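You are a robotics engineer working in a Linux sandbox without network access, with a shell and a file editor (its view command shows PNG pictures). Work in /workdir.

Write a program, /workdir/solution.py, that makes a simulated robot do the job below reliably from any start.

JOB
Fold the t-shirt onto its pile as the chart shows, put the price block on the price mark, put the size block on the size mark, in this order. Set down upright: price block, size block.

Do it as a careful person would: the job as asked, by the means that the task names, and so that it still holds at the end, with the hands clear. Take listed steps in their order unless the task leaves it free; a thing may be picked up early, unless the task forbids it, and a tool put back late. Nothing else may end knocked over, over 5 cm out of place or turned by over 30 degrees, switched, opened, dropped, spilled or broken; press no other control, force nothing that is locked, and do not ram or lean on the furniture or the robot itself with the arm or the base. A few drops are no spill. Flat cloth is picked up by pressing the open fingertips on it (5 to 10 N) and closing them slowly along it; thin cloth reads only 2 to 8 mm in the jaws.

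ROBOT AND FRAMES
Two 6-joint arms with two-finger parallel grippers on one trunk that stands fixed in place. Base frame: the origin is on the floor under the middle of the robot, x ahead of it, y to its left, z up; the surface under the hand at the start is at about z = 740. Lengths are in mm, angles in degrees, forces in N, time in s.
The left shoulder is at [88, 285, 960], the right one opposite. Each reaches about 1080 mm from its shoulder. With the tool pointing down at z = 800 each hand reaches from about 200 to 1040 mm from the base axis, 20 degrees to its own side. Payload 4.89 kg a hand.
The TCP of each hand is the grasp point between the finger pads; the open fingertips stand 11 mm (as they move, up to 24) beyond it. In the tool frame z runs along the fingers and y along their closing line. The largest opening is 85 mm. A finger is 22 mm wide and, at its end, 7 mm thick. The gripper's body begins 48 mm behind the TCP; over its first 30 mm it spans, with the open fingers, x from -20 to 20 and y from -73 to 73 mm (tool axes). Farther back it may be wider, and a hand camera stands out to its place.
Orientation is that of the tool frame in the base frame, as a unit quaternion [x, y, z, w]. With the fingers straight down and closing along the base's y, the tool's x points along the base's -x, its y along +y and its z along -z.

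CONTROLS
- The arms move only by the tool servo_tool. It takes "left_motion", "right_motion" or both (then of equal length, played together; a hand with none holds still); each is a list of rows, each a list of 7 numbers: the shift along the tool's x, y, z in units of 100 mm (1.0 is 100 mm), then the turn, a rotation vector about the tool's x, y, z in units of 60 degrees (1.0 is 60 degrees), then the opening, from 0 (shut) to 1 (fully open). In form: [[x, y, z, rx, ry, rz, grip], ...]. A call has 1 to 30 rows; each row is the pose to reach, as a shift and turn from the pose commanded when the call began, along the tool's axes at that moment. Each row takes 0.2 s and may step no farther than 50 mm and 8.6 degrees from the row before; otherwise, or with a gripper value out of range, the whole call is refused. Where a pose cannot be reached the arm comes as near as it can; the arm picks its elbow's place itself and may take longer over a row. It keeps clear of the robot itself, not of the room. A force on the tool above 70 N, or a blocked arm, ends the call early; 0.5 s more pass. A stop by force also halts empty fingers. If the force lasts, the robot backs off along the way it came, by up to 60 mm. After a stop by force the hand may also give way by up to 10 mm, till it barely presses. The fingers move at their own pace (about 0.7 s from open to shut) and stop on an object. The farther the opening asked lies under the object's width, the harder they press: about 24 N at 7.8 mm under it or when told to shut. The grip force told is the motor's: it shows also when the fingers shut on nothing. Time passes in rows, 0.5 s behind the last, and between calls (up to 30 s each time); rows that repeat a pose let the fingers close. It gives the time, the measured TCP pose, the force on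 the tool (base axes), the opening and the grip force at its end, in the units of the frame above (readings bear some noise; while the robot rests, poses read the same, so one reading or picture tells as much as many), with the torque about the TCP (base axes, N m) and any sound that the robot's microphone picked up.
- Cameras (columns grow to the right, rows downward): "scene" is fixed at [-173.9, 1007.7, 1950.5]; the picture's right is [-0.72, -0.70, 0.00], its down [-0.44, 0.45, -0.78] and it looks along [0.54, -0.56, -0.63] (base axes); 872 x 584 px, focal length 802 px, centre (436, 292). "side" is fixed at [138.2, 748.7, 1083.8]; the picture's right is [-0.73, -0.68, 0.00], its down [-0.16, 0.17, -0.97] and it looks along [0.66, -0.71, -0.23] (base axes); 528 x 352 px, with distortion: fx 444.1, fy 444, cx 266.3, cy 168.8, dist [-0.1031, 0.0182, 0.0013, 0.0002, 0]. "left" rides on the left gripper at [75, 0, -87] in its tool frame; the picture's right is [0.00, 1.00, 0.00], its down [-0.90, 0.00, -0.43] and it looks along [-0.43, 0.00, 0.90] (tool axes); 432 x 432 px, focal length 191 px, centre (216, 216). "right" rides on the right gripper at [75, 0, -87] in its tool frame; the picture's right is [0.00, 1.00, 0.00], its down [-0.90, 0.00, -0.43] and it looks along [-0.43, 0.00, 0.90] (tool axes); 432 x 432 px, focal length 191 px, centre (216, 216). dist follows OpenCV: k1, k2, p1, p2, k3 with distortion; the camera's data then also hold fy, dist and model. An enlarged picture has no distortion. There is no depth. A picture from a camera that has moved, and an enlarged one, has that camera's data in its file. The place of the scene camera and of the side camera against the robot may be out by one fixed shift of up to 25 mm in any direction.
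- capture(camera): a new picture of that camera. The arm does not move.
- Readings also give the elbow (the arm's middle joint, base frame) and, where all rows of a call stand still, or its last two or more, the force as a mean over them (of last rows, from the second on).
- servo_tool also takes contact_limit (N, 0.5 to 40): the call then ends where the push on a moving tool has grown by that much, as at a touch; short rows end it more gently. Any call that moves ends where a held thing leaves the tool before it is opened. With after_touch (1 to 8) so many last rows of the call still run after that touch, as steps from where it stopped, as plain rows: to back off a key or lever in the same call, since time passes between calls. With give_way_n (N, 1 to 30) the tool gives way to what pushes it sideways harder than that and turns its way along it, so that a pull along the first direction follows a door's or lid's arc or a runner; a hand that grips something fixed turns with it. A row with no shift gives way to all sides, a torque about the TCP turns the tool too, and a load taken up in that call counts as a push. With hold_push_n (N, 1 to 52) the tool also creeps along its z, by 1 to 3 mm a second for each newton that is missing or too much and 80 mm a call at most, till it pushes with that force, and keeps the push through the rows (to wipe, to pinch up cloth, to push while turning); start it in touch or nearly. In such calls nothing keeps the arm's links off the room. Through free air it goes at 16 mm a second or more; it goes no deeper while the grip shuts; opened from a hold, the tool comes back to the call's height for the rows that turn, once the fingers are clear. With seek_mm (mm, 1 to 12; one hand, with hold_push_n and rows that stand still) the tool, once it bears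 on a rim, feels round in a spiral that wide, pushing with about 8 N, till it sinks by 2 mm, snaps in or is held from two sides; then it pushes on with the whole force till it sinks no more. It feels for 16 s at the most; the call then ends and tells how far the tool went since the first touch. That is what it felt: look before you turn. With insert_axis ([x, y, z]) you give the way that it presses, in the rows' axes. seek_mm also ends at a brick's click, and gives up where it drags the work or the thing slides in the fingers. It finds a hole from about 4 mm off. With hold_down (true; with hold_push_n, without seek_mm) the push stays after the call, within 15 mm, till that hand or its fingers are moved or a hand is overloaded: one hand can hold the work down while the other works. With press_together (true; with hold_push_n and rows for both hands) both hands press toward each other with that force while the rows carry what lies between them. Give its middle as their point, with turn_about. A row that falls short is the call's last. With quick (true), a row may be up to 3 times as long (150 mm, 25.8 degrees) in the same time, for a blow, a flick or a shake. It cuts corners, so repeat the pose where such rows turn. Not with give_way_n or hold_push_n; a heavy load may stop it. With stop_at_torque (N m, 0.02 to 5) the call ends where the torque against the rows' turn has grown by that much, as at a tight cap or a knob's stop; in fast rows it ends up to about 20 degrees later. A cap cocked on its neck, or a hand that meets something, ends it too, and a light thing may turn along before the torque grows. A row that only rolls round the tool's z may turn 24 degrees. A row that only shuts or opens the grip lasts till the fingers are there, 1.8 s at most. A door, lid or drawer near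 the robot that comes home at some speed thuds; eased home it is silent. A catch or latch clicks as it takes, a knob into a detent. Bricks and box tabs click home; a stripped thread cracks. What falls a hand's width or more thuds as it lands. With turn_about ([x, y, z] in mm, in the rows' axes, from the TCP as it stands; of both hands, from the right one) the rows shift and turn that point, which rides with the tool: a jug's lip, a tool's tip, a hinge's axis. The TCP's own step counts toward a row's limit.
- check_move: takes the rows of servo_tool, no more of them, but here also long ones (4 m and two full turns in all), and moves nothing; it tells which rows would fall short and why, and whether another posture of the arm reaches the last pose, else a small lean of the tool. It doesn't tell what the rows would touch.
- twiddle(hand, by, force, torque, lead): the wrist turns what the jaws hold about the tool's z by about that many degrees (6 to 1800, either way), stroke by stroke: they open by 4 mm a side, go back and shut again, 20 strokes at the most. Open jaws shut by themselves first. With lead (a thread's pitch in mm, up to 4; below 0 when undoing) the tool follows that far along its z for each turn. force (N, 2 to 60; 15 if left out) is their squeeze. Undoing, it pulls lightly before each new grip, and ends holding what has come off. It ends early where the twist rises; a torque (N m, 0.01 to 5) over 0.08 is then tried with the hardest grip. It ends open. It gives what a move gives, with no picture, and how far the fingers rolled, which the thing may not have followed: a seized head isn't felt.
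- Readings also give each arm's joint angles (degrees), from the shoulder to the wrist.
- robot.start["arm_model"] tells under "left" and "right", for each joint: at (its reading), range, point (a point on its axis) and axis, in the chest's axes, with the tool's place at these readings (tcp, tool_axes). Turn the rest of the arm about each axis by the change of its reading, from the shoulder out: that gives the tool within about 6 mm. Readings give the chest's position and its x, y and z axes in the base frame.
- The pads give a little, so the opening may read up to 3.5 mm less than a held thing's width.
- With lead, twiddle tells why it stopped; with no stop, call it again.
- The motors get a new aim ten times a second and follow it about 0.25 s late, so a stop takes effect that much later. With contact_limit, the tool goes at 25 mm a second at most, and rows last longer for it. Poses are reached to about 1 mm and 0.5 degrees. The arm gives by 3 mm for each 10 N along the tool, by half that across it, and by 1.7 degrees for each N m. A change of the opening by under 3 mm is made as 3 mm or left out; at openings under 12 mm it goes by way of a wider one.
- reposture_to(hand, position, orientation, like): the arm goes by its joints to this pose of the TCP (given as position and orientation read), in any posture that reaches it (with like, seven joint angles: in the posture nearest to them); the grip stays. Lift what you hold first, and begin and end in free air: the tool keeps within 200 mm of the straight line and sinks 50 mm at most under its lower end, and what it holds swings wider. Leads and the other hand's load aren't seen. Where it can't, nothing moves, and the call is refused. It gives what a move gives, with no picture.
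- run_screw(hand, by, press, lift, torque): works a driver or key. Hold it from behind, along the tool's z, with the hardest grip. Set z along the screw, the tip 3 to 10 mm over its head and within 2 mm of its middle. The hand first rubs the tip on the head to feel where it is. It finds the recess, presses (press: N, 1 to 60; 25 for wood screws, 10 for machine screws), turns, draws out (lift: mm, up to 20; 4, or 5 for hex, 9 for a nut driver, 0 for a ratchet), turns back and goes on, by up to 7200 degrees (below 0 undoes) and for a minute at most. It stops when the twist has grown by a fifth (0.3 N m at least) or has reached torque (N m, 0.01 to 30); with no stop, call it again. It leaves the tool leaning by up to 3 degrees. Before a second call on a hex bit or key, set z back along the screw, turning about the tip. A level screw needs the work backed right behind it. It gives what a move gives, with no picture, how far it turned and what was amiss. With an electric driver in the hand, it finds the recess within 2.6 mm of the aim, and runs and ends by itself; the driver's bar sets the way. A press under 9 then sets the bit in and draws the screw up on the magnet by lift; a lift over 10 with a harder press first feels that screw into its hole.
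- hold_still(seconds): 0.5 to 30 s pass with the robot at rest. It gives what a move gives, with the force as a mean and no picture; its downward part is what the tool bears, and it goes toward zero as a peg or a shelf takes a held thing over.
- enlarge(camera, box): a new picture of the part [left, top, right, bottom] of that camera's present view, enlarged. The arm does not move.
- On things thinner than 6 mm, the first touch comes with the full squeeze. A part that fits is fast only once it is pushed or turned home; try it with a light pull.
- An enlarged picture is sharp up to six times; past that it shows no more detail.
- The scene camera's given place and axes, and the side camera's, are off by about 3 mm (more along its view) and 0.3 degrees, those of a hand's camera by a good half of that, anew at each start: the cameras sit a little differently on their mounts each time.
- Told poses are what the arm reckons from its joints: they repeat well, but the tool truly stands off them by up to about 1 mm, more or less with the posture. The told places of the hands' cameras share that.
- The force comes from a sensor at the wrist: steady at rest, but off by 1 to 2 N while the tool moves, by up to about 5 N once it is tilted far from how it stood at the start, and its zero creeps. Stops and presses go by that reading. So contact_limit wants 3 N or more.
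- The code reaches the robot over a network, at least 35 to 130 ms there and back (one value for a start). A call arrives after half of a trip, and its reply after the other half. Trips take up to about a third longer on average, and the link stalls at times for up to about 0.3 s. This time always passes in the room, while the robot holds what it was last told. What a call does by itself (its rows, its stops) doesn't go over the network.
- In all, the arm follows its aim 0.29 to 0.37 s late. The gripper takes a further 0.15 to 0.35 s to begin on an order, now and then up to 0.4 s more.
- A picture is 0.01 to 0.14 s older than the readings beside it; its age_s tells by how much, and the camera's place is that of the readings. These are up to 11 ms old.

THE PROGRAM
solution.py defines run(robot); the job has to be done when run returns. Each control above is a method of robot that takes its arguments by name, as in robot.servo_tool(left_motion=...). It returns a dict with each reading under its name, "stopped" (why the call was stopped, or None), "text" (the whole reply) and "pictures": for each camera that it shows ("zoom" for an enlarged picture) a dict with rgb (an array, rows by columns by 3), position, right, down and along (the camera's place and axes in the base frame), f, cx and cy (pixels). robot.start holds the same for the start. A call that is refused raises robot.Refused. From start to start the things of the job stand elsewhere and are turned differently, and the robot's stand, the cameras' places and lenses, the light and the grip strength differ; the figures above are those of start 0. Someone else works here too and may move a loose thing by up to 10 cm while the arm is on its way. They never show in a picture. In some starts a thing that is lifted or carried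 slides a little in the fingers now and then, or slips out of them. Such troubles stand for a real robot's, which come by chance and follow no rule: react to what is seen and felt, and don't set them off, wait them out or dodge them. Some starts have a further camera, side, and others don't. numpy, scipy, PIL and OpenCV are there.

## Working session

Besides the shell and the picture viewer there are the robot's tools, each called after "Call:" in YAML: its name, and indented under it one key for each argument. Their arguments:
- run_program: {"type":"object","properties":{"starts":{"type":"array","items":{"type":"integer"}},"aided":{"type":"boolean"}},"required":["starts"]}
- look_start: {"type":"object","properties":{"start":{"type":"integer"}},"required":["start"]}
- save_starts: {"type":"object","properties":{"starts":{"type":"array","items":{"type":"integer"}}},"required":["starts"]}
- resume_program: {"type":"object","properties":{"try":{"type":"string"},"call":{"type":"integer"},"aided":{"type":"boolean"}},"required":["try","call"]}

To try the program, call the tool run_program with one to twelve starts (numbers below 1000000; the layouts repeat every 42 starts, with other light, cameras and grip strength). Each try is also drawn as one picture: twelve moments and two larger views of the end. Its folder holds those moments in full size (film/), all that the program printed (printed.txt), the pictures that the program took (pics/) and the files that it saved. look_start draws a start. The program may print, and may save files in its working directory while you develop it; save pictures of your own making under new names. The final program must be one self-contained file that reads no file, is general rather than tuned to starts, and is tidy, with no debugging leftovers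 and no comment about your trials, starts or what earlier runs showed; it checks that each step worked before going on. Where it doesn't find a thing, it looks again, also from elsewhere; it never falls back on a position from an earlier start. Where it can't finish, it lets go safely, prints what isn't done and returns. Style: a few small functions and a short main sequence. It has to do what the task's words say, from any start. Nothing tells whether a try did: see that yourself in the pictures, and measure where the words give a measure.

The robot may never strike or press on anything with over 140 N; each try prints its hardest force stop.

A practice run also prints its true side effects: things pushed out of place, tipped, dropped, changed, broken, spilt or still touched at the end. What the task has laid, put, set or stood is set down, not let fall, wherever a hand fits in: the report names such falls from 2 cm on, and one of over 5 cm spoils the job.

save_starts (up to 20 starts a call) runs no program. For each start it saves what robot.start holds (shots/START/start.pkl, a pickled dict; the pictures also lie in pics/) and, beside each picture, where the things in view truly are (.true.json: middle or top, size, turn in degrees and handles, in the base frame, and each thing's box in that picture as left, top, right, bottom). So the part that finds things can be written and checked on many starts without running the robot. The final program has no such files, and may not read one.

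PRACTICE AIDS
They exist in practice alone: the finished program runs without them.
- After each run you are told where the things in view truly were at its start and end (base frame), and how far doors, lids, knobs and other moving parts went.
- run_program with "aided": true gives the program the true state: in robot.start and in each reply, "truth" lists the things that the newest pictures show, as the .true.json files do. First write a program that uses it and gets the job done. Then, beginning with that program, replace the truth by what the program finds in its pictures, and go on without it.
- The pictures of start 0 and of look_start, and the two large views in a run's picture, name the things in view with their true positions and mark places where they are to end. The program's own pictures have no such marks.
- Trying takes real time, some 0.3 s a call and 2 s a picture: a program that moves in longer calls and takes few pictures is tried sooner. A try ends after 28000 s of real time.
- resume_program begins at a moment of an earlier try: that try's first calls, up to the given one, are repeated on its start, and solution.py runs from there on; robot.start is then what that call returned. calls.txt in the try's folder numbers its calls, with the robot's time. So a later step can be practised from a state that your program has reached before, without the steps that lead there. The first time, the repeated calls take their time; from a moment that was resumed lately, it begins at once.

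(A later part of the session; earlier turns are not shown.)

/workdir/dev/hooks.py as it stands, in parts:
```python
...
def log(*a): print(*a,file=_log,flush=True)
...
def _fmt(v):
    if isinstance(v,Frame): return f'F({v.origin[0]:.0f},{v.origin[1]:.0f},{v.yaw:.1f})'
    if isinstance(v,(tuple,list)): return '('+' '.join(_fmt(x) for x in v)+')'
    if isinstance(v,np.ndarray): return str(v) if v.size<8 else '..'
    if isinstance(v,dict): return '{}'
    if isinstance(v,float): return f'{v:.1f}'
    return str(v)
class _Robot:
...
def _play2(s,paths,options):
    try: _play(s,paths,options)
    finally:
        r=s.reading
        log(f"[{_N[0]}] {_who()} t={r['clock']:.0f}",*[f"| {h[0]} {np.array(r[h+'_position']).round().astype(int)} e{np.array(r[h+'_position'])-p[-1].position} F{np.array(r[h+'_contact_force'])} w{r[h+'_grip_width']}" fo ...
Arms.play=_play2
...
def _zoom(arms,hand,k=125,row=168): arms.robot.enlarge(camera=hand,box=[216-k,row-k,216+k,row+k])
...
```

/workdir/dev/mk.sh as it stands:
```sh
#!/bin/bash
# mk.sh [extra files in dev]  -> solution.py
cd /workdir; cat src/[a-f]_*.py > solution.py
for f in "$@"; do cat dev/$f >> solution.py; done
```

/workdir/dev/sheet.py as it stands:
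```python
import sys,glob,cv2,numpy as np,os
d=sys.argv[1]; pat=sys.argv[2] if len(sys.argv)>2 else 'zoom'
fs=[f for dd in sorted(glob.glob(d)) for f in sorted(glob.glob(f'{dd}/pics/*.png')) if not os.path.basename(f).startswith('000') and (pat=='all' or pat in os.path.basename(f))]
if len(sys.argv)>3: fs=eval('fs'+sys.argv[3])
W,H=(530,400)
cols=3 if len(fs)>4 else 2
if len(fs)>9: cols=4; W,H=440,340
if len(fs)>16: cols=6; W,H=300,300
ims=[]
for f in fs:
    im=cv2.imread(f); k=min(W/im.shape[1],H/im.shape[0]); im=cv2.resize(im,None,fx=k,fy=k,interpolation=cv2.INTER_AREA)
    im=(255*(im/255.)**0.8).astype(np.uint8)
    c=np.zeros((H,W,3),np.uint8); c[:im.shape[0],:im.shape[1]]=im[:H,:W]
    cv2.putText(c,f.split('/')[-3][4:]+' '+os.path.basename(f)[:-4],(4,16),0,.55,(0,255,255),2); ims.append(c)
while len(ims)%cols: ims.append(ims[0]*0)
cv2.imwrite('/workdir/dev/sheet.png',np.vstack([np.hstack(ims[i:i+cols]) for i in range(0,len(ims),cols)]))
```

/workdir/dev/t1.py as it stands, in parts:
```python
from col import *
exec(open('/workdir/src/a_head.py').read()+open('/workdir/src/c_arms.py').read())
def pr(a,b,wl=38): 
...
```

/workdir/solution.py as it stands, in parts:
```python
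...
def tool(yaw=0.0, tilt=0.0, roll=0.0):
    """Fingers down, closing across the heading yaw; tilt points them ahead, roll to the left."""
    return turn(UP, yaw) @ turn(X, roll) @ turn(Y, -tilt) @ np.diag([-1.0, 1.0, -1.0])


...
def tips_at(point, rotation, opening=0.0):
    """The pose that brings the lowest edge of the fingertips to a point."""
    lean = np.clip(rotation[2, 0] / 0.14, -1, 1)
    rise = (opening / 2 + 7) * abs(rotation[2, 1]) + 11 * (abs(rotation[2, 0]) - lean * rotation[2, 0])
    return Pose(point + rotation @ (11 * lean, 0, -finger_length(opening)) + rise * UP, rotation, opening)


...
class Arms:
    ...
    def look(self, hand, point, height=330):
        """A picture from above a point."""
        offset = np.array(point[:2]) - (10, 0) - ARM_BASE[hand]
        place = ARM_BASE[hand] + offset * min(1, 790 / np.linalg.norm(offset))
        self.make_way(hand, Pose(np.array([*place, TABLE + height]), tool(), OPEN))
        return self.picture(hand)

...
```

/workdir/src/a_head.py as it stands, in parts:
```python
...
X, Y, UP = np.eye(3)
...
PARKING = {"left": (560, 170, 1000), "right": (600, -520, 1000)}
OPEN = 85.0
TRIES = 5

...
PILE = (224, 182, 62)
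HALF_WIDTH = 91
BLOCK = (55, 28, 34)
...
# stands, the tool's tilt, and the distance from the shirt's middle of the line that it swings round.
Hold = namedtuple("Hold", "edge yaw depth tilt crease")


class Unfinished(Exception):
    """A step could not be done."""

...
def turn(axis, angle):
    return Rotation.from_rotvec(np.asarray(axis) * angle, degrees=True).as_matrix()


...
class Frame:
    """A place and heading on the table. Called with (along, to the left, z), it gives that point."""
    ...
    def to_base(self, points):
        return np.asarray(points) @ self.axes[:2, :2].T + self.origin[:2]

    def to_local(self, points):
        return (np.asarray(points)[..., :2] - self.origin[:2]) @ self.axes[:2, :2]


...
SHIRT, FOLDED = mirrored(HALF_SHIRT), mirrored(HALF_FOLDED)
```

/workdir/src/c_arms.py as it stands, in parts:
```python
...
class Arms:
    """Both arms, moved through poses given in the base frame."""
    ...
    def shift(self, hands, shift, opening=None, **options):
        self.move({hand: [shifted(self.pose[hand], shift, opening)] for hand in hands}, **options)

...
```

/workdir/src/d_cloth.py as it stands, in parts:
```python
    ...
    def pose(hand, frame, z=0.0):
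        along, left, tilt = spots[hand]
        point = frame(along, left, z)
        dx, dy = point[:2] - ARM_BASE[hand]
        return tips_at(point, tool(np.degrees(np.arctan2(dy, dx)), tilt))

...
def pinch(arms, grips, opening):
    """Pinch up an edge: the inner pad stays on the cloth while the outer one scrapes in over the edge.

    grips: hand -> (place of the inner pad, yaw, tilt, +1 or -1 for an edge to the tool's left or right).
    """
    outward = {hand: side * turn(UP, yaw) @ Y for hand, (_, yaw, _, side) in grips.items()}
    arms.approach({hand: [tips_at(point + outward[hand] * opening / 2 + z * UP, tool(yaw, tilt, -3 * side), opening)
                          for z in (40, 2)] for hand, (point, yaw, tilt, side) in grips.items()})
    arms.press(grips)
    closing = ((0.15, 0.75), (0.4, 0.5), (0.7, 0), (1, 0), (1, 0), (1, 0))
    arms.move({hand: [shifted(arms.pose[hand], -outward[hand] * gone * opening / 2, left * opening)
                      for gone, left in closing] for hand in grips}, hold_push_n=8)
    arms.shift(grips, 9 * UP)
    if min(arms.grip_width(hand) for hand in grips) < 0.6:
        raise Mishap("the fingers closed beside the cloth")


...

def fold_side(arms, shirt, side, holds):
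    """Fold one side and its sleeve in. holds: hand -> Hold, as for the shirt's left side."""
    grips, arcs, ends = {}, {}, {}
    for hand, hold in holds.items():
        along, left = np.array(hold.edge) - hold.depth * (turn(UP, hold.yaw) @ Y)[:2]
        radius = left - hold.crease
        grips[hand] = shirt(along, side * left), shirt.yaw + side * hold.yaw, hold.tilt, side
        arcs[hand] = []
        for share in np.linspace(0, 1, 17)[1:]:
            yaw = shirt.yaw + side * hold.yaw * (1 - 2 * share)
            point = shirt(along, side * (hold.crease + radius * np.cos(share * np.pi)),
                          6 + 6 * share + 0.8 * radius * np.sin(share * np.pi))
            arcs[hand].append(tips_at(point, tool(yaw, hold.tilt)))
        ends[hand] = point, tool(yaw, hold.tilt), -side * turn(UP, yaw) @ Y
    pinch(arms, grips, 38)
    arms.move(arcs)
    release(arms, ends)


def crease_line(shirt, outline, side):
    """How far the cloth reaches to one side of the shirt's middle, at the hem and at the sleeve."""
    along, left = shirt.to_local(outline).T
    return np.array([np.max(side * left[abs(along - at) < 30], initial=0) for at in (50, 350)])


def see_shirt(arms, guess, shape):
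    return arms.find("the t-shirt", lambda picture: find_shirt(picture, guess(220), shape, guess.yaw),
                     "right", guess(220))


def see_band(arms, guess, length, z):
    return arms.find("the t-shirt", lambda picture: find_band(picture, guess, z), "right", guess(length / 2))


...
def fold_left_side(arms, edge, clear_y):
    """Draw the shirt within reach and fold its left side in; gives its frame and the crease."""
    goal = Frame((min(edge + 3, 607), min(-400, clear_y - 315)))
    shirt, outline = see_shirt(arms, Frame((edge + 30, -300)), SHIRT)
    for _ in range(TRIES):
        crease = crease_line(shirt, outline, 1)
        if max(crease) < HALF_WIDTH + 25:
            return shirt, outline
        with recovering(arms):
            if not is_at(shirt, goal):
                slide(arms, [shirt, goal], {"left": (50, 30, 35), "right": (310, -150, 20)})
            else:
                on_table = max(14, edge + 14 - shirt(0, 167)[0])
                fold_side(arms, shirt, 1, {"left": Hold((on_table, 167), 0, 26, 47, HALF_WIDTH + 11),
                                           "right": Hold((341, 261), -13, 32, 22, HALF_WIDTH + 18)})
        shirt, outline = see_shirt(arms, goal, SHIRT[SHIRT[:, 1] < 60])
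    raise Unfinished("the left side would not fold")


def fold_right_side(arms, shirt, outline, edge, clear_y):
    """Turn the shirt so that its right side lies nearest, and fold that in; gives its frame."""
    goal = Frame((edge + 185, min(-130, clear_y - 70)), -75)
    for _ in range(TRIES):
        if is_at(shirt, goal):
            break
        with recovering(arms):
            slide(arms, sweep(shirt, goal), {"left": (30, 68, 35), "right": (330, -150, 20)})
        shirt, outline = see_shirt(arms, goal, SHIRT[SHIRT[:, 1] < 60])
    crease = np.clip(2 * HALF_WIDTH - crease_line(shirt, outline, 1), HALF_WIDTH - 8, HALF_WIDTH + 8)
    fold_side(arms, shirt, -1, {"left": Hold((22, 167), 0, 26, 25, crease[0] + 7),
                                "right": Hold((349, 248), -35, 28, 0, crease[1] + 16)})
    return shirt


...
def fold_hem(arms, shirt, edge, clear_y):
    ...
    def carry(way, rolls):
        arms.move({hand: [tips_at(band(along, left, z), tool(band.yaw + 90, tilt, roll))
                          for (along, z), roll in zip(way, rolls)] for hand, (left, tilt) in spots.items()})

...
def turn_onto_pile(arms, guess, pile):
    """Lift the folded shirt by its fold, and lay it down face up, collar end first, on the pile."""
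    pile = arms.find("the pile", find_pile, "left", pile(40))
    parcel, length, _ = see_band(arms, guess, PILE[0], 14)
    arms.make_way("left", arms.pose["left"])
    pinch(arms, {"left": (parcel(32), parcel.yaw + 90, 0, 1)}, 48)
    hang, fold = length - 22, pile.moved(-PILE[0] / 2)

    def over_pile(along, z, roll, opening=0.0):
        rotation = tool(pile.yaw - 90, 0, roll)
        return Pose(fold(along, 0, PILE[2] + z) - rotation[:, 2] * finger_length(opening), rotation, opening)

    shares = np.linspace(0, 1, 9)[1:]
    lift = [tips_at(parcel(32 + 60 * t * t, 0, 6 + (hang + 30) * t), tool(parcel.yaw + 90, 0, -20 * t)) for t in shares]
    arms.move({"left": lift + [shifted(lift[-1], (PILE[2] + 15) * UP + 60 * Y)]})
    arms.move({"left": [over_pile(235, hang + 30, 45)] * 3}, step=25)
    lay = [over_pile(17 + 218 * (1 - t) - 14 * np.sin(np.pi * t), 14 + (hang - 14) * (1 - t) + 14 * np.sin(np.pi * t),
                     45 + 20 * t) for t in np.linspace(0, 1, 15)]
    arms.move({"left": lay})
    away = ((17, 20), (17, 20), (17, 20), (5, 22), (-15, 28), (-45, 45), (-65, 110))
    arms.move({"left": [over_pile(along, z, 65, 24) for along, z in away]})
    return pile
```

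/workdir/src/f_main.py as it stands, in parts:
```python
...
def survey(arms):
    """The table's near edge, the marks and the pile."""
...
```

View /workdir/dev/t.png

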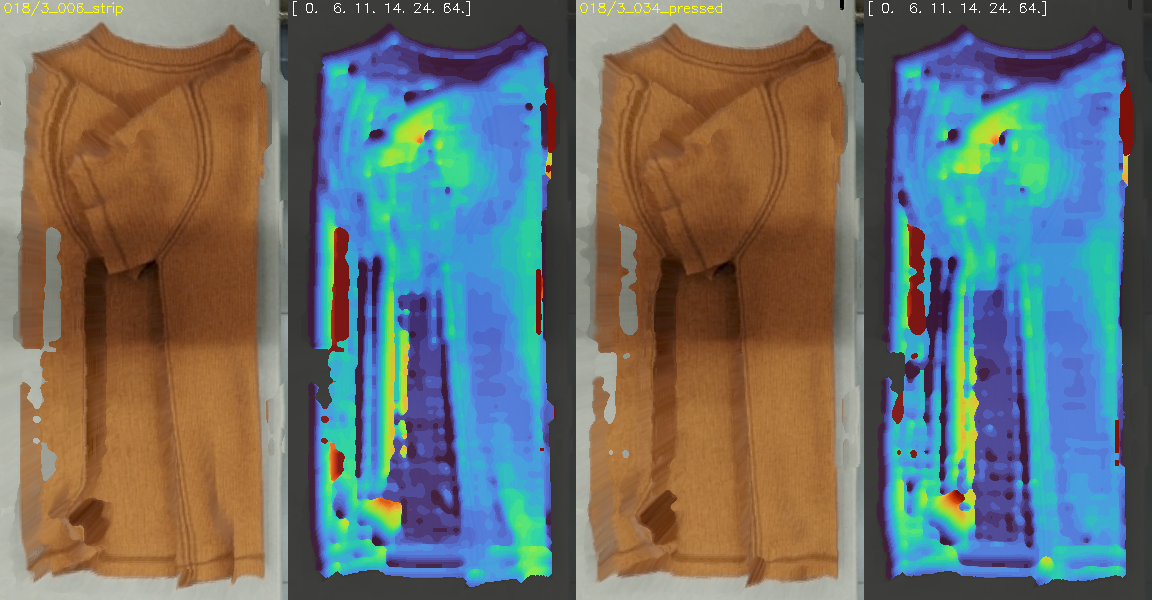

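```bash
cd /workdir/src; python - <<'E'
s=open('d_cloth.py').read()
s=s.replace('''{"left": Hold((on_table, 167), 0, 26, 47, HALF_WIDTH + 11),
                                           "right": Hold((341, 261), -13, 32, 22, HALF_WIDTH + 18)})''','''{"left": LEFT_HEM._replace(edge=(on_table, 167)), "right": LEFT_SLEEVE})''')
s=s.replace('''{"left": (30, 68, 35), "right": (330, -150, 20)}''','TURN_SPOTS')
s=s.replace('''    crease = np.clip(2 * HALF_WIDTH - crease_line(shirt, outline, 1), HALF_WIDTH - 8, HALF_WIDTH + 8)
    fold_side(arms, shirt, -1, {"left": Hold((22, 167), 0, 26, 25, crease[0] + 7),
                                "right": Hold((349, 248), -35, 28, 0, crease[1] + 16)})''','''    spare = np.clip(HALF_WIDTH - crease_line(shirt, outline, 1), -8, 8) / 2
    fold_side(arms, shirt, -1, {"left": RIGHT_HEM._replace(crease=RIGHT_HEM.crease + spare[0]),
                                "right": RIGHT_SLEEVE._replace(crease=RIGHT_SLEEVE.crease + spare[1])})''')
open('d_cloth.py','w').write(s)
s=open('a_head.py').read()
s=s.replace('''tilt crease")
''','''tilt crease")
LEFT_HEM, LEFT_SLEEVE = Hold((14, 167), 0, 26, 47, 97), Hold((341, 261), -13, 32, 22, 101)
RIGHT_HEM, RIGHT_SLEEVE = Hold((22, 167), 0, 26, 25, 97), Hold((349, 248), -35, 28, 0, 105)
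TURN_SPOTS = {"left": (30, 68, 35), "right": (330, -150, 20)}
''').replace("HALF_WIDTH = 91","HALF_WIDTH = 90")
open('a_head.py','w').write(s)
E
cd ../dev; cat >> hooks.py <<'E'
_START={(866, -223): 0, (849, -193): 1, (867, -300): 2, (835, -262): 3, (897, -301): 4, (856, -284): 5, (840, -281): 6, (850, -287): 7, (850, -299): 8, (848, -278): 9, (841, -305): 10, (892, -188): 11, (840, -269): 12, (846, -416): 13, (819, -201): 14, (889, -279): 15, (899, -292): 16, (850, -286): 17, (849, -340): 18, (900, -289): 19, (844, -319): 20, (867, -327): 21, (850, -316): 22, (845, -290): 23, (846, -288): 24, (837, -364): 25}
def _shirt(truth): return [t for t in truth if t['name']=='orange t-shirt'][0]
def _no(robot):
    c=_shirt(robot.start['truth'])['centre']; return _START.get((round(c[0]),round(c[1])))
def _band(arms,guess,length,z):
    r=see_band(arms,guess,length,z); t=_shirt(arms.robot.truth)
    log('  BAND',_fmt(r),'top',t['top_z']-740,'corners',np.column_stack([r[0].to_local(t['own_corners']),np.array(t['own_corners'])[:,2]-740]).round().astype(int).tolist(),'neck',r[0].to_local(t['neck']).round()); return r
E
cat > x2.py <<'E'
def run(robot):
    global LEFT_HEM,LEFT_SLEEVE,RIGHT_HEM,RIGHT_SLEEVE,TURN_SPOTS
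    n=_no(robot); arms=Arms(_Robot(robot))
    a,b,c,d,e={3:(97,101,97,105,(30,68)),12:(94,104,100,108,(30,10)),4:(97,101,97,105,(45,10)),6:(99,98,94,102,(30,50))}[n]
    LEFT_HEM=LEFT_HEM._replace(crease=a);LEFT_SLEEVE=LEFT_SLEEVE._replace(crease=b);RIGHT_HEM=RIGHT_HEM._replace(crease=c);RIGHT_SLEEVE=RIGHT_SLEEVE._replace(crease=d); TURN_SPOTS['left']=e+(35,)
    edge, marks, pile = survey(arms)
    clear_y = pile.to_base(FOLDED)[:, 1].min() - 5
    shirt, outline = fold_left_side(arms, edge, clear_y)
    shirt = fold_right_side(arms, shirt, outline, edge, clear_y)
    _band(arms,shirt,440,6); log('wall',round(_time.time()-_T0))
E
./mk.sh hooks.py x2.py
```

```text
(no output)
```

Call:
run_program:
  starts: [3,12,4,6]
  aided: true

```text
start 3: the program crashed; ended at 89 s after 53 calls; force stops 0; side effects: none; picture: runs/019_start3/film.png
truly, at the start (base frame, mm): orange t-shirt middle [835.0, -262.0, 742.0], its own corners (two of the hem, then the upper outer ends) [[608.0, -434.0, 742.0], [600.0, -101.0, 742.0], [944.0, -7.0, 743.0], [956.0, -512.0, 743.0]], the middle of its top edge [1038.0, -257.0, 742.0], 100% lying open; price block middle [794.0, 312.0, 757.0], turned 150.0 degrees; price mark top [647.0, 190.0, 740.0], turned -90.0 degrees; size block middle [657.0, 362.0, 757.0], turned 30.0 degrees; size mark top [647.0, 95.0, 740.0], turned -90.0 degrees; folded orange t-shirt middle [827.0, 129.0, 792.0], turned -86.0 degrees; folded orange t-shirt middle [840.0, 131.0, 771.0], turned -85.0 degrees; folded orange t-shirt middle [834.0, 134.0, 750.0], turned -88.0 degrees
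truly, at the end (base frame, mm): orange t-shirt middle [825.0, -420.0, 744.0], its own corners (two of the hem, then the upper outer ends) [[595.0, -559.0, 742.0], [606.0, -350.0, 755.0], [932.0, -431.0, 753.0], [940.0, -646.0, 742.0]], the middle of its top edge [1028.0, -393.0, 742.0], 82% lying open; price block middle [794.0, 312.0, 757.0], turned 150.0 degrees; price mark top [647.0, 190.0, 740.0], turned -90.0 degrees; size block middle [657.0, 362.0, 757.0], turned 30.0 degrees; size mark top [647.0, 95.0, 740.0], turned -90.0 degrees; folded orange t-shirt middle [827.0, 129.0, 792.0], turned -86.0 degrees; folded orange t-shirt middle [840.0, 131.0, 771.0], turned -85.0 degrees; folded orange t-shirt middle [834.0, 134.0, 750.0], turned -88.0 degrees
Traceback (most recent call last):
  File "solution.py", line 786, in run
    shirt, outline = fold_left_side(arms, edge, clear_y)
                     ~~~~~~~~~~~~~~^^^^^^^^^^^^^^^^^^^^^
  File "solution.py", line 483, in fold_left_side
    raise Unfinished("the left side would not fold")
<run_path>.Unfinished: the left side would not fold

start 12: the program ran to its end; ended at 78 s after 43 calls; force stops 0; side effects: none; picture: runs/019_start12/film.png
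truly, at the start (base frame, mm): orange t-shirt middle [840.0, -269.0, 742.0], its own corners (two of the hem, then the upper outer ends) [[620.0, -451.0, 742.0], [598.0, -119.0, 742.0], [938.0, -9.0, 743.0], [972.0, -513.0, 743.0]], the middle of its top edge [1042.0, -255.0, 742.0], 100% lying open; price block middle [767.0, 283.0, 757.0], turned -113.0 degrees; price mark top [647.0, 190.0, 740.0], turned -90.0 degrees; size block middle [885.0, 335.0, 757.0], turned -173.0 degrees; size mark top [647.0, 95.0, 740.0], turned -90.0 degrees; folded orange t-shirt middle [795.0, 112.0, 792.0], turned -84.0 degrees; folded orange t-shirt middle [808.0, 116.0, 771.0], turned -83.0 degrees; folded orange t-shirt middle [801.0, 119.0, 750.0], turned -86.0 degrees
truly, at the end (base frame, mm): orange t-shirt middle [824.0, -355.0, 746.0], its own corners (two of the hem, then the upper outer ends) [[727.0, -153.0, 755.0], [806.0, -127.0, 754.0], [800.0, -464.0, 752.0], [889.0, -451.0, 753.0]], the middle of its top edge [878.0, -548.0, 742.0], 54% lying open; price block middle [767.0, 283.0, 757.0], turned -113.0 degrees; price mark top [647.0, 190.0, 740.0], turned -90.0 degrees; size block middle [885.0, 335.0, 757.0], turned -173.0 degrees; size mark top [647.0, 95.0, 740.0], turned -90.0 degrees; folded orange t-shirt middle [795.0, 112.0, 792.0], turned -84.0 degrees; folded orange t-shirt middle [808.0, 116.0, 771.0], turned -83.0 degrees; folded orange t-shirt middle [801.0, 119.0, 750.0], turned -86.0 degrees; folding chart middle [1179.0, -205.0, 879.0], turned -91.0 degrees

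start 4: the program ran to its end; ended at 77 s after 43 calls; force stops 0; side effects: none; picture: runs/019_start4/film.png
truly, at the start (base frame, mm): orange t-shirt middle [897.0, -301.0, 742.0], its own corners (two of the hem, then the upper outer ends) [[667.0, -471.0, 742.0], [663.0, -138.0, 742.0], [1009.0, -48.0, 743.0], [1014.0, -552.0, 742.0]], the middle of its top edge [1100.0, -299.0, 742.0], 100% lying open; price block middle [694.0, 253.0, 757.0], turned 39.0 degrees; price mark top [697.0, 190.0, 740.0], turned -90.0 degrees; size block middle [800.0, 339.0, 757.0], turned -26.0 degrees; size mark top [697.0, 95.0, 740.0], turned -90.0 degrees; folded orange t-shirt middle [880.0, 131.0, 792.0], turned -86.0 degrees; folded orange t-shirt middle [892.0, 134.0, 771.0], turned -85.0 degrees; folded orange t-shirt middle [886.0, 137.0, 750.0], turned -88.0 degrees
truly, at the end (base frame, mm): orange t-shirt middle [874.0, -350.0, 747.0], its own corners (two of the hem, then the upper outer ends) [[783.0, -146.0, 762.0], [865.0, -123.0, 765.0], [854.0, -464.0, 752.0], [944.0, -437.0, 766.0]], the middle of its top edge [933.0, -540.0, 742.0], 53% lying open; price block middle [694.0, 253.0, 757.0], turned 39.0 degrees; price mark top [697.0, 190.0, 740.0], turned -90.0 degrees; size block middle [800.0, 339.0, 757.0], turned -26.0 degrees; size mark top [697.0, 95.0, 740.0], turned -90.0 degrees; folded orange t-shirt middle [880.0, 131.0, 792.0], turned -86.0 degrees; folded orange t-shirt middle [892.0, 134.0, 771.0], turned -85.0 degrees; folded orange t-shirt middle [886.0, 137.0, 750.0], turned -88.0 degrees

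start 6: the program crashed; ended at 88 s after 47 calls; force stops 0; side effects: child tee is still touched; picture: runs/019_start6/film.png
truly, at the start (base frame, mm): orange t-shirt middle [840.0, -281.0, 742.0], its own corners (two of the hem, then the upper outer ends) [[616.0, -458.0, 742.0], [601.0, -125.0, 742.0], [943.0, -24.0, 743.0], [966.0, -528.0, 743.0]], the middle of its top edge [1043.0, -272.0, 742.0], 100% lying open; price block middle [666.0, 284.0, 757.0], turned -170.0 degrees; price mark top [647.0, 190.0, 740.0], turned -90.0 degrees; size block middle [775.0, 318.0, 757.0], turned 53.0 degrees; size mark top [647.0, 95.0, 740.0], turned -90.0 degrees; folded orange t-shirt middle [860.0, 139.0, 792.0], turned -80.0 degrees; folded orange t-shirt middle [872.0, 144.0, 771.0], turned -79.0 degrees
truly, at the end (base frame, mm): orange t-shirt middle [803.0, -363.0, 744.0], its own corners (two of the hem, then the upper outer ends) [[620.0, -178.0, 742.0], [820.0, -129.0, 754.0], [823.0, -469.0, 756.0], [643.0, -513.0, 752.0]], the middle of its top edge [883.0, -547.0, 742.0], 77% lying open; price block middle [666.0, 284.0, 757.0], turned -170.0 degrees; price mark top [647.0, 190.0, 740.0], turned -90.0 degrees; size block middle [775.0, 318.0, 757.0], turned 53.0 degrees; size mark top [647.0, 95.0, 740.0], turned -90.0 degrees; folded orange t-shirt middle [860.0, 139.0, 792.0], turned -80.0 degrees; folded orange t-shirt middle [872.0, 144.0, 771.0], turned -79.0 degrees; folded orange t-shirt middle [865.0, 149.0, 750.0], turned -82.0 degrees
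Traceback (most recent call last):
  File "solution.py", line 787, in run
    shirt = fold_right_side(arms, shirt, outline, edge, clear_y)
  File "solution.py", line 496, in fold_right_side
    fold_side(arms, shirt, -1, {"left": RIGHT_HEM._replace(crease=RIGHT_HEM.crease + spare[0]),
    ~~~~~~~~~^^^^^^^^^^^^^^^^^^^^^^^^^^^^^^^^^^^^^^^^^^^^^^^^^^^^^^^^^^^^^^^^^^^^^^^^^^^^^^^^^^
  File "solution.py", line 434, in fold_side
    pinch(arms, grips, 38)
    ~~~~~^^^^^^^^^^^^^^^^^
  File "solution.py", line 410, in pinch
    raise Mishap("the fingers closed beside the cloth")
<run_path>.Mishap: the fingers closed beside the cloth
```

```bash
cd /workdir; for s in 3 12 4 6; do echo == $s; grep "crease_line\|BAND\|pinch<fold_side\|stopped" runs/019_start$s/log.txt | grep -v "approach\|press" | sed 's/e\[[^]]*\] //g' | cut -c1-200; done; python dev/sheet.py 'runs/019*' zoom
```

```text
== 3
  > crease_line [164.5 256.3]
  > crease_line [160.6 253.8]
[18] pinch<fold_side t=29 | l [ 602 -254  766] F[-1.6  3.2  7.4] w1.5 | r [ 930 -164  768] F[-1.4  2.   8.1] w0.0 
[19] pinch<fold_side t=30 | l [ 602 -254  770] F[-1.3  1.5  0.5] w1.5 | r [ 930 -166  772] F[-1.8  0.1 -0.5] w0.0 
  > crease_line [156.3 240.9]
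[28] pinch<fold_side t=45 | l [ 603 -246  766] F[-2.   2.   7.3] w0.0 | r [ 933 -157  768] F[-0.8  1.5  6.7] w1.5 
[29] pinch<fold_side t=46 | l [ 603 -246  771] F[-1.9  1.6  0.1] w0.0 | r [ 932 -158  771] F[-1.2 -0.3 -0.7] w1.5 
  > crease_line [162.1 244.7]
  > crease_line [161.2 245.5]
[46] pinch<fold_side t=75 | l [ 604 -256  766] F[-2.1  2.8  7.2] w1.5 | r [ 934 -167  768] F[-1.   1.9  8.2] w1.5 
[47] pinch<fold_side t=76 | l [ 604 -256  771] F[-1.6  1.2  0.8] w1.5 | r [ 933 -169  771] F[-1.8  0.1 -0.4] w1.5 
== 12
  > crease_line [165.8 257.5]
  > crease_line [162.8 256.9]
[18] pinch<fold_side t=29 | l [ 603 -257  765] F[ 1.3  0.5 11.2] w2.5 | r [ 930 -167  767] F[0.4 3.  8.4] w1.9 
[19] pinch<fold_side t=30 | l [ 603 -256  769] F[ 2.4 -1.9  2.1] w2.5 | r [ 929 -168  771] F[0.5 1.2 0.2] w1.9 
  > crease_line [95.6 90.1]
  > crease_line [88.9 84.5]
[36] pinch<fold_side t=64 | l [ 647 -199  768] F[-0.8 -2.5  9.2] w1.9 | r [ 648 -518  766] F[-2.  -1.   8.1] w2.5 
[37] pinch<fold_side t=65 | l [ 647 -198  771] F[ 0.2 -1.4  1.2] w1.9 | r [ 647 -517  771] F[-0.1  0.3 -0.4] w2.5 
  BAND (F(770,-139,-75.3) 436.5 186.2) top 25.0 corners [[2, -45, 15], [-3, 38, 14], [322, -54, 12], [332, 36, 13]] neck [423.   0.]
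== 4
  > crease_line [164.5 256.4]
  > crease_line [159.9 255.7]
[18] pinch<fold_side t=29 | l [ 644 -253  765] F[-2.   0.1  6.8] w2.2 | r [ 945 -167  768] F[0.5 1.6 7.3] w2.2 
[19] pinch<fold_side t=30 | l [ 644 -253  770] F[-2.5 -1.3 -0.4] w2.2 | r [ 945 -168  773] F[-0.3  1.1  1.2] w2.2 
  > crease_line [90.4 88.6]
  > crease_line [85.2 86.5]
[36] pinch<fold_side t=64 | l [ 686 -192  767] F[-2.6 -1.5  7.4] w3.2 | r [ 695 -513  766] F[-0.4 -1.8  7.1] w2.5 
[37] pinch<fold_side t=65 | l [ 686 -192  772] F[-1.2 -0.3 -0.6] w3.2 | r [ 694 -513  772] F[-0.1  0.1  0.5] w2.5 
  BAND (F(808,-133,-72.8) 436.8 178.8) top 30.0 corners [[5, -28, 22], [7, 57, 25], [330, -54, 12], [330, 40, 26]] neck [426.  -1.]
== 6
  > crease_line [165.5 257. ]
  > crease_line [160.3 254.7]
[18] pinch<fold_side t=32 | l [ 603 -253  765] F[ 1.1  3.4 10. ] w0.0 | r [ 930 -165  767] F[0.7 1.1 8.3] w2.0 
[19] pinch<fold_side t=34 | l [ 603 -254  768] F[ 0.6  0.6 -1.2] w0.0 | r [ 930 -166  773] F[0.3 0.  0.7] w2.0 
  > crease_line [160.9 243.7]
[28] pinch<fold_side t=50 | l [ 605 -250  765] F[ 0.8  3.3 10.3] w1.6 | r [ 928 -156  768] F[0.4 1.5 8.7] w2.0 
[29] pinch<fold_side t=50 | l [ 604 -250  768] F[ 1.3  0.8 -0.7] w1.6 | r [ 928 -158  772] F[-0.3 -0.7  0.1] w2.0 
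  > crease_line [99.2 89.7]
  > crease_line [98.3 88.4]
[46] pinch<fold_side t=87 | l [ 637 -194  768] F[-0.3  1.   9.1] w0.0 | r [ 646 -517  766] F[-1.8 -1.5  8.4] w2.3 
[47] pinch<fold_side t=88 | l [ 636 -194  772] F[ 0.1  0.5 -0.1] w0.0 | r [ 646 -516  771] F[-0.6 -0.2 -0.3] w2.3 
```

View /workdir/dev/sheet.png

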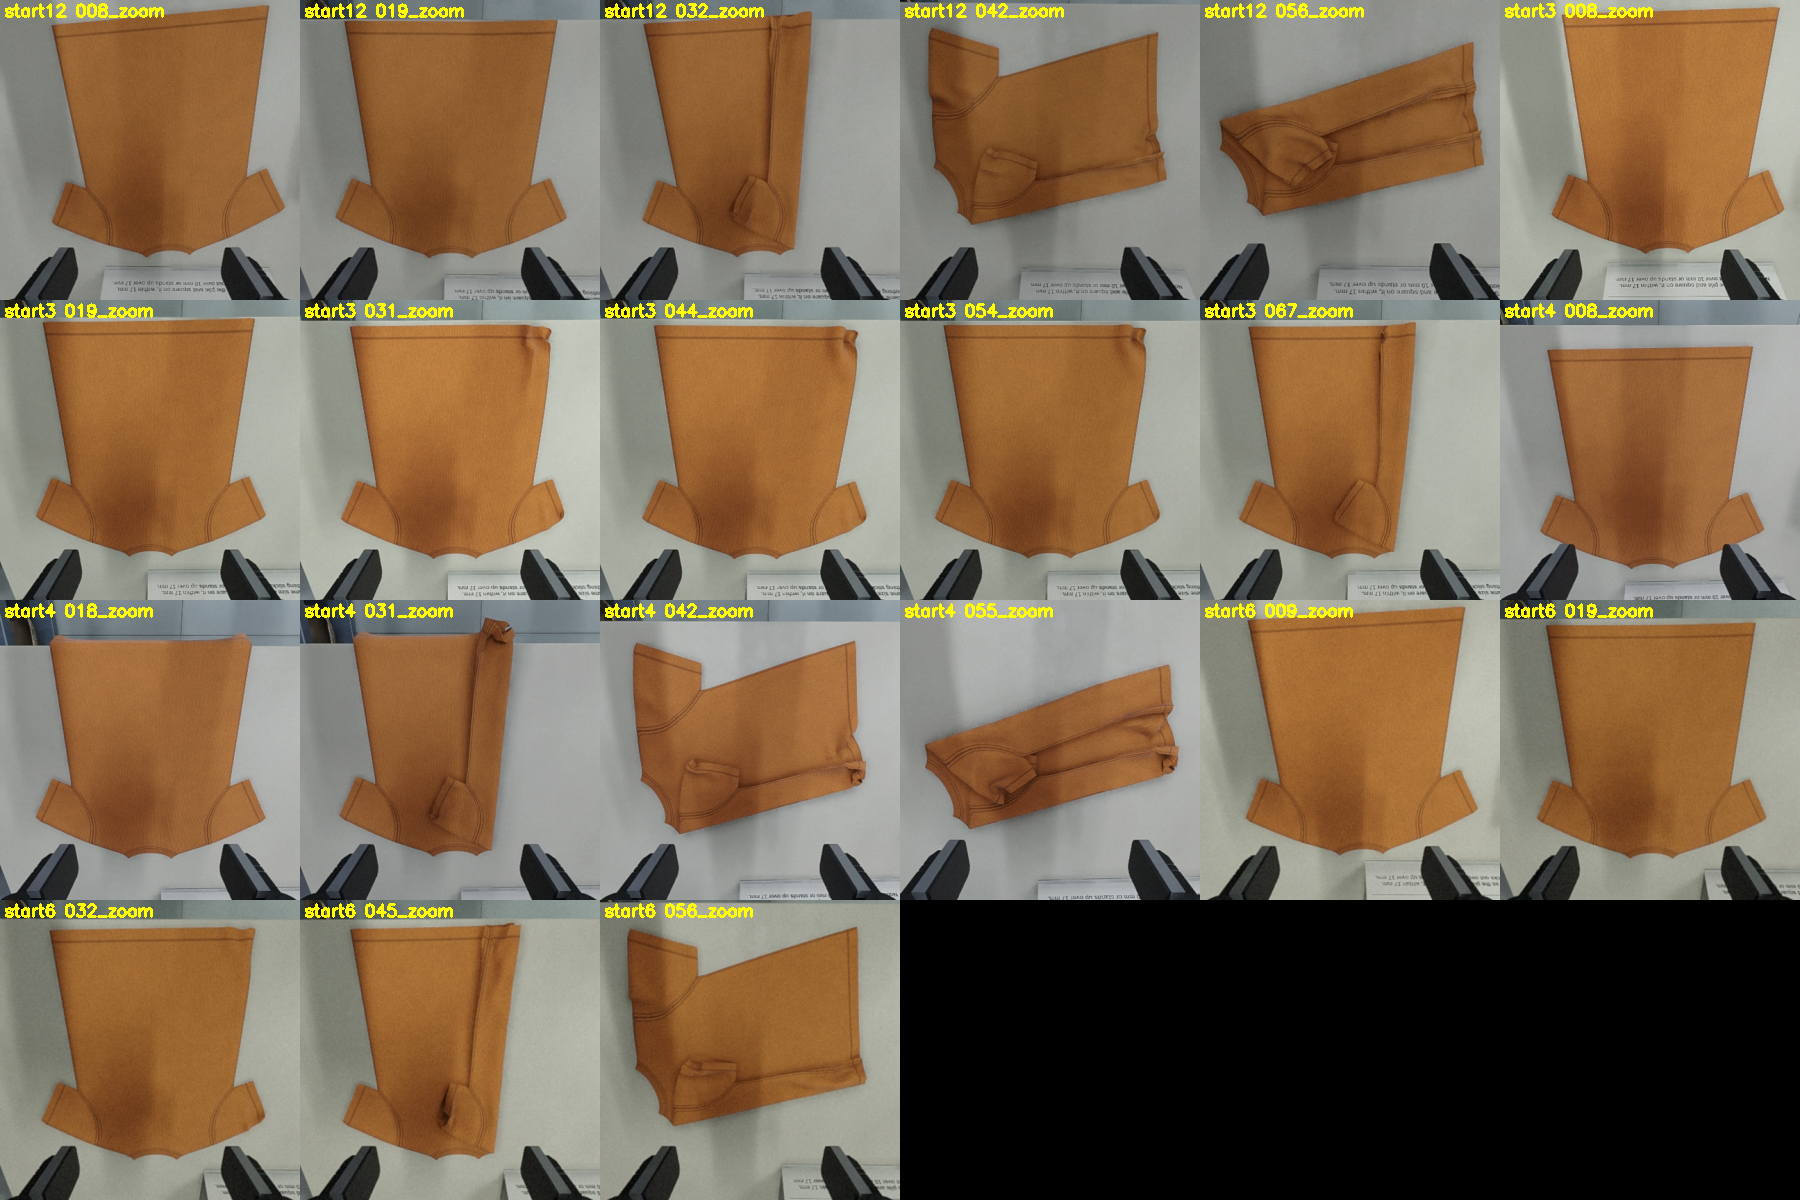

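```bash
cd /workdir/dev; cat > x3.py <<'E'
def run(robot):
    arms=Arms(_Robot(robot))
    for h in arms.pose: arms.pose[h]=arms.pose[h]._replace(opening=0)
    log(robot.start['text'])
    for h in arms.pose: _zoom(arms,h,60,245)
    arms.shift(['left','right'],np.array([10,0,35]))
    for h in arms.pose: _zoom(arms,h,60,245)
    log(arms.reading['text'])
E
./mk.sh hooks.py x3.py
```

```text
(no output)
```

Call:
resume_program:
  try: "019_start6"
  call: 47

```text
start 6: the program ran to its end; ended at 90 s after 5 calls; force stops 0; side effects: child tee is still touched; picture: runs/020_start6/film.png
truly, at the start (base frame, mm): orange t-shirt middle [840.0, -281.0, 742.0], its own corners (two of the hem, then the upper outer ends) [[616.0, -458.0, 742.0], [601.0, -125.0, 742.0], [943.0, -24.0, 743.0], [966.0, -528.0, 743.0]], the middle of its top edge [1043.0, -272.0, 742.0], 100% lying open; price block middle [666.0, 284.0, 757.0], turned -170.0 degrees; price mark top [647.0, 190.0, 740.0], turned -90.0 degrees; size block middle [775.0, 318.0, 757.0], turned 53.0 degrees; size mark top [647.0, 95.0, 740.0], turned -90.0 degrees; folded orange t-shirt middle [860.0, 139.0, 792.0], turned -80.0 degrees; folded orange t-shirt middle [872.0, 144.0, 771.0], turned -79.0 degrees
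truly, at the end (base frame, mm): orange t-shirt middle [803.0, -363.0, 746.0], its own corners (two of the hem, then the upper outer ends) [[618.0, -178.0, 742.0], [820.0, -129.0, 754.0], [823.0, -469.0, 756.0], [653.0, -515.0, 787.0]], the middle of its top edge [883.0, -547.0, 742.0], 76% lying open; price block middle [666.0, 284.0, 757.0], turned -170.0 degrees; price mark top [647.0, 190.0, 740.0], turned -90.0 degrees; size block middle [775.0, 318.0, 757.0], turned 53.0 degrees; size mark top [647.0, 95.0, 740.0], turned -90.0 degrees; folded orange t-shirt middle [860.0, 139.0, 792.0], turned -80.0 degrees; folded orange t-shirt middle [872.0, 144.0, 771.0], turned -79.0 degrees; folded orange t-shirt middle [865.0, 149.0, 750.0], turned -82.0 degrees
```

Call:
resume_program:
  try: "019_start3"
  call: 19

```text
start 3: the program crashed; ended at 31 s after 3 calls; force stops 0; side effects: child tee is still touched; picture: runs/021_start3/film.png
truly, at the start (base frame, mm): orange t-shirt middle [835.0, -262.0, 742.0], its own corners (two of the hem, then the upper outer ends) [[608.0, -434.0, 742.0], [600.0, -101.0, 742.0], [944.0, -7.0, 743.0], [956.0, -512.0, 743.0]], the middle of its top edge [1038.0, -257.0, 742.0], 100% lying open; price block middle [794.0, 312.0, 757.0], turned 150.0 degrees; price mark top [647.0, 190.0, 740.0], turned -90.0 degrees; size block middle [657.0, 362.0, 757.0], turned 30.0 degrees; size mark top [647.0, 95.0, 740.0], turned -90.0 degrees; folded orange t-shirt middle [827.0, 129.0, 792.0], turned -86.0 degrees; folded orange t-shirt middle [840.0, 131.0, 771.0], turned -85.0 degrees; folded orange t-shirt middle [834.0, 134.0, 750.0], turned -88.0 degrees
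truly, at the end (base frame, mm): orange t-shirt middle [824.0, -392.0, 743.0], its own corners (two of the hem, then the upper outer ends) [[593.0, -557.0, 742.0], [618.0, -249.0, 781.0], [933.0, -152.0, 747.0], [940.0, -642.0, 742.0]], the middle of its top edge [1027.0, -389.0, 742.0], 100% lying open; price block middle [794.0, 312.0, 757.0], turned 150.0 degrees; price mark top [647.0, 190.0, 740.0], turned -90.0 degrees; size block middle [657.0, 362.0, 757.0], turned 30.0 degrees; size mark top [647.0, 95.0, 740.0], turned -90.0 degrees; folding chart middle [1169.0, -196.0, 879.0], turned -90.0 degrees; folded orange t-shirt middle [840.0, 131.0, 771.0], turned -85.0 degrees; folded orange t-shirt middle [827.0, 129.0, 792.0], turned -86.0 degrees; folded orange t-shirt middle [834.0, 134.0, 750.0], turned -88.0 degrees
Traceback (most recent call last):
  File "solution.py", line 784, in run
    arms.shift(['left','right'],np.array([10,0,35]))
    ~~~~~~~~~~^^^^^^^^^^^^^^^^^^^^^^^^^^^^^^^^^^^^^^
  File "solution.py", line 325, in shift
    self.move({hand: [shifted(self.pose[hand], shift, opening)] for hand in hands}, **options)
    ~~~~~~~~~^^^^^^^^^^^^^^^^^^^^^^^^^^^^^^^^^^^^^^^^^^^^^^^^^^^^^^^^^^^^^^^^^^^^^^^^^^^^^^^^^
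  File "solution.py", line 310, in move
    self.play({hand: path[first:first + 30] for hand, path in paths.items()}, options)
    ~~~~~~~~~^^^^^^^^^^^^^^^^^^^^^^^^^^^^^^^^^^^^^^^^^^^^^^^^^^^^^^^^^^^^^^^^^^^^^^^^^
  File "solution.py", line 731, in _play2
    try: _play(s,paths,options)
         ~~~~~^^^^^^^^^^^^^^^^^
  File "solution.py", line 322, in play
    raise Mishap(stopped)
<run_path>.Mishap: stopped in row 1 (right hand): the held thing left the tool; the commanded pose is now the measured one
```

```bash
cd /workdir/src; python - <<'E'
s=open('d_cloth.py').read()
s=s.replace("-outward[hand] * gone * opening / 2, left * opening)","-outward[hand] * gone * opening / 2, max(HOLD, left * opening))")
s=s.replace("arcs[hand].append(tips_at(point, tool(yaw, hold.tilt)))","arcs[hand].append(tips_at(point, tool(yaw, hold.tilt), HOLD))")
s=s.replace("tool(band.yaw + 90, tilt, roll))\n","tool(band.yaw + 90, tilt, roll), HOLD)\n")
s=s.replace("def over_pile(along, z, roll, opening=0.0)","def over_pile(along, z, roll, opening=HOLD)").replace("tool(parcel.yaw + 90, 0, -20 * t)) for","tool(parcel.yaw + 90, 0, -20 * t), HOLD) for")
s=s.replace('''def fold_side(arms, shirt, side, holds):''','''def fold_side(arms, shirt, outline, side, holds):''')
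s=s.replace('''        along, left = np.array(hold.edge) - hold.depth * (turn(UP, hold.yaw) @ Y)[:2]
''','''        outward = (turn(UP, hold.yaw) @ Y)[:2]
        rim = shirt.to_local(outline) * (1, side) - hold.edge
        ahead = rim[(abs(rim @ (outward[1], -outward[0])) < 8) & (abs(rim @ outward) < 60)] @ outward
        along, left = hold.edge + (max(ahead, default=0) - hold.depth) * outward
''')
s=s.replace("fold_side(arms, shirt, 1,","fold_side(arms, shirt, outline, 1,").replace("fold_side(arms, shirt, -1,","fold_side(arms, shirt, outline, -1,")
open('d_cloth.py','w').write(s)
s=open('a_head.py').read()
s=s.replace("OPEN = 85.0\n","OPEN, HOLD = 85.0, 0.0\n")
open('a_head.py','w').write(s)
s=open('../dev/hooks.py').read()
s=s.replace("""w{r[h+'_grip_width']}" for""","""w{r[h+'_grip_width']} f{r[h+'_finger_force']}" for""")
open('../dev/hooks.py','w').write(s)
E
cd ../dev; cat > x4.py <<'E'
def _fz(arms,hands,k=42):
    for h in hands: _zoom(arms,h,k,245)
_pinch=pinch
def pinch(arms,grips,opening):
    try: _pinch(arms,grips,opening)
    except Mishap as e: log('MISS',e)
    _fz(arms,grips)
_release=release
def release(arms,ends):
    _fz(arms,ends,60); _release(arms,ends)
def run(robot):
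    global HOLD
    arms=Arms(_Robot(robot)); HOLD=PARAM
    shirt,outline=see_shirt(arms,Frame((590,-400)),SHIRT)
    fold_side(arms,shirt,outline,1,{'left':LEFT_HEM._replace(depth=28),'right':LEFT_SLEEVE._replace(depth=30)})
    shirt,outline=see_shirt(arms,Frame((590,-400)),SHIRT[SHIRT[:,1]<60]); crease_line(shirt,outline,1)
    for P in(shirt(340,20),shirt(30,50)): arms.look('right',P,170); _zoom(arms,'right',70,160)
E
./mk.sh hooks.py x4.py; echo "PARAM=3.0" >> ../solution.py
```

```text
(no output)
```

Call:
resume_program:
  try: "019_start3"
  call: 15
  aided: true

```text
start 3: the program ran to its end; ended at 46 s after 22 calls; force stops 0; side effects: none; picture: runs/022_start3/film.png
truly, at the start (base frame, mm): orange t-shirt middle [835.0, -262.0, 742.0], its own corners (two of the hem, then the upper outer ends) [[608.0, -434.0, 742.0], [600.0, -101.0, 742.0], [944.0, -7.0, 743.0], [956.0, -512.0, 743.0]], the middle of its top edge [1038.0, -257.0, 742.0], 100% lying open; price block middle [794.0, 312.0, 757.0], turned 150.0 degrees; price mark top [647.0, 190.0, 740.0], turned -90.0 degrees; size block middle [657.0, 362.0, 757.0], turned 30.0 degrees; size mark top [647.0, 95.0, 740.0], turned -90.0 degrees; folded orange t-shirt middle [827.0, 129.0, 792.0], turned -86.0 degrees; folded orange t-shirt middle [840.0, 131.0, 771.0], turned -85.0 degrees; folded orange t-shirt middle [834.0, 134.0, 750.0], turned -88.0 degrees
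truly, at the end (base frame, mm): orange t-shirt middle [818.0, -421.0, 744.0], its own corners (two of the hem, then the upper outer ends) [[590.0, -561.0, 742.0], [587.0, -357.0, 756.0], [931.0, -426.0, 754.0], [939.0, -640.0, 742.0]], the middle of its top edge [1019.0, -385.0, 742.0], 80% lying open; price block middle [794.0, 312.0, 757.0], turned 150.0 degrees; price mark top [647.0, 190.0, 740.0], turned -90.0 degrees; size block middle [657.0, 362.0, 757.0], turned 30.0 degrees; size mark top [647.0, 95.0, 740.0], turned -90.0 degrees; folded orange t-shirt middle [827.0, 129.0, 792.0], turned -86.0 degrees; folded orange t-shirt middle [840.0, 131.0, 771.0], turned -85.0 degrees; folded orange t-shirt middle [834.0, 134.0, 750.0], turned -88.0 degrees
```

```bash
cd /workdir; sed -i 's/^PARAM=3.0/PARAM=0.0/' solution.py
```

```text
(no output)
```

Call:
resume_program:
  try: "019_start3"
  call: 15
  aided: true

```text
start 3: the program ran to its end; ended at 46 s after 22 calls; force stops 0; side effects: none; picture: runs/023_start3/film.png
truly, at the start (base frame, mm): orange t-shirt middle [835.0, -262.0, 742.0], its own corners (two of the hem, then the upper outer ends) [[608.0, -434.0, 742.0], [600.0, -101.0, 742.0], [944.0, -7.0, 743.0], [956.0, -512.0, 743.0]], the middle of its top edge [1038.0, -257.0, 742.0], 100% lying open; price block middle [794.0, 312.0, 757.0], turned 150.0 degrees; price mark top [647.0, 190.0, 740.0], turned -90.0 degrees; size block middle [657.0, 362.0, 757.0], turned 30.0 degrees; size mark top [647.0, 95.0, 740.0], turned -90.0 degrees; folded orange t-shirt middle [827.0, 129.0, 792.0], turned -86.0 degrees; folded orange t-shirt middle [840.0, 131.0, 771.0], turned -85.0 degrees; folded orange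 t-shirt middle [834.0, 134.0, 750.0], turned -88.0 degrees
truly, at the end (base frame, mm): orange t-shirt middle [816.0, -421.0, 744.0], its own corners (two of the hem, then the upper outer ends) [[589.0, -559.0, 742.0], [586.0, -356.0, 755.0], [926.0, -439.0, 760.0], [938.0, -636.0, 742.0]], the middle of its top edge [1018.0, -381.0, 742.0], 79% lying open; price block middle [794.0, 312.0, 757.0], turned 150.0 degrees; price mark top [647.0, 190.0, 740.0], turned -90.0 degrees; size block middle [657.0, 362.0, 757.0], turned 30.0 degrees; size mark top [647.0, 95.0, 740.0], turned -90.0 degrees; folded orange t-shirt middle [827.0, 129.0, 792.0], turned -86.0 degrees; folded orange t-shirt middle [840.0, 131.0, 771.0], turned -85.0 degrees; folded orange t-shirt middle [834.0, 134.0, 750.0], turned -88.0 degrees
```

```bash
cd /workdir; for r in 022 023; do echo == $r; grep "crease_line\|truth\|fold_side\|stopped\|MISS" runs/${r}_start3/log.txt | sed 's/e\[[^]]*\] //g' | cut -c1-200; done; python dev/sheet.py 'runs/02[23]*' zoom
```

```text
== 022
   truth 747.0 [[592, -566, 742], [589, -238, 742], [935, -147, 742], [937, -652, 742]] [1023.0, -399.0, 742.0]
[9] fold_side<run t=35 | l [ 596 -339  776] F[-1.4  1.2  0.4] w4.8 f8.0 | r [ 928 -422  779] F[-1.3  0.  -0.3] w3.0 f1.3 
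   truth 763.0 [[590, -561, 742], [587, -357, 756], [931, -426, 754], [939, -640, 742]] [1019.0, -385.0, 742.0]
  > crease_line [92.3 89.1]
   truth 763.0 [[590, -561, 742], [587, -357, 756], [931, -426, 754], [939, -640, 742]] [1019.0, -385.0, 742.0]
   truth 763.0 [[590, -561, 742], [587, -357, 756], [931, -426, 754], [939, -640, 742]] [1019.0, -385.0, 742.0]
== 023
   truth 747.0 [[592, -566, 742], [589, -238, 742], [935, -147, 742], [937, -652, 742]] [1023.0, -399.0, 742.0]
[9] fold_side<run t=34 | l [ 596 -338  778] F[-0.9  1.4 -0.4] w3.0 f36.0 | r [ 928 -422  778] F[-1.3  0.  -0.5] w1.9 f35.3 
   truth 761.0 [[589, -559, 742], [586, -356, 755], [926, -439, 760], [938, -636, 742]] [1018.0, -381.0, 742.0]
  > crease_line [89.3 82.8]
   truth 761.0 [[589, -559, 742], [586, -356, 755], [926, -439, 760], [938, -636, 742]] [1018.0, -381.0, 742.0]
   truth 761.0 [[589, -559, 742], [586, -356, 755], [926, -439, 760], [938, -636, 742]] [1018.0, -381.0, 742.0]
```

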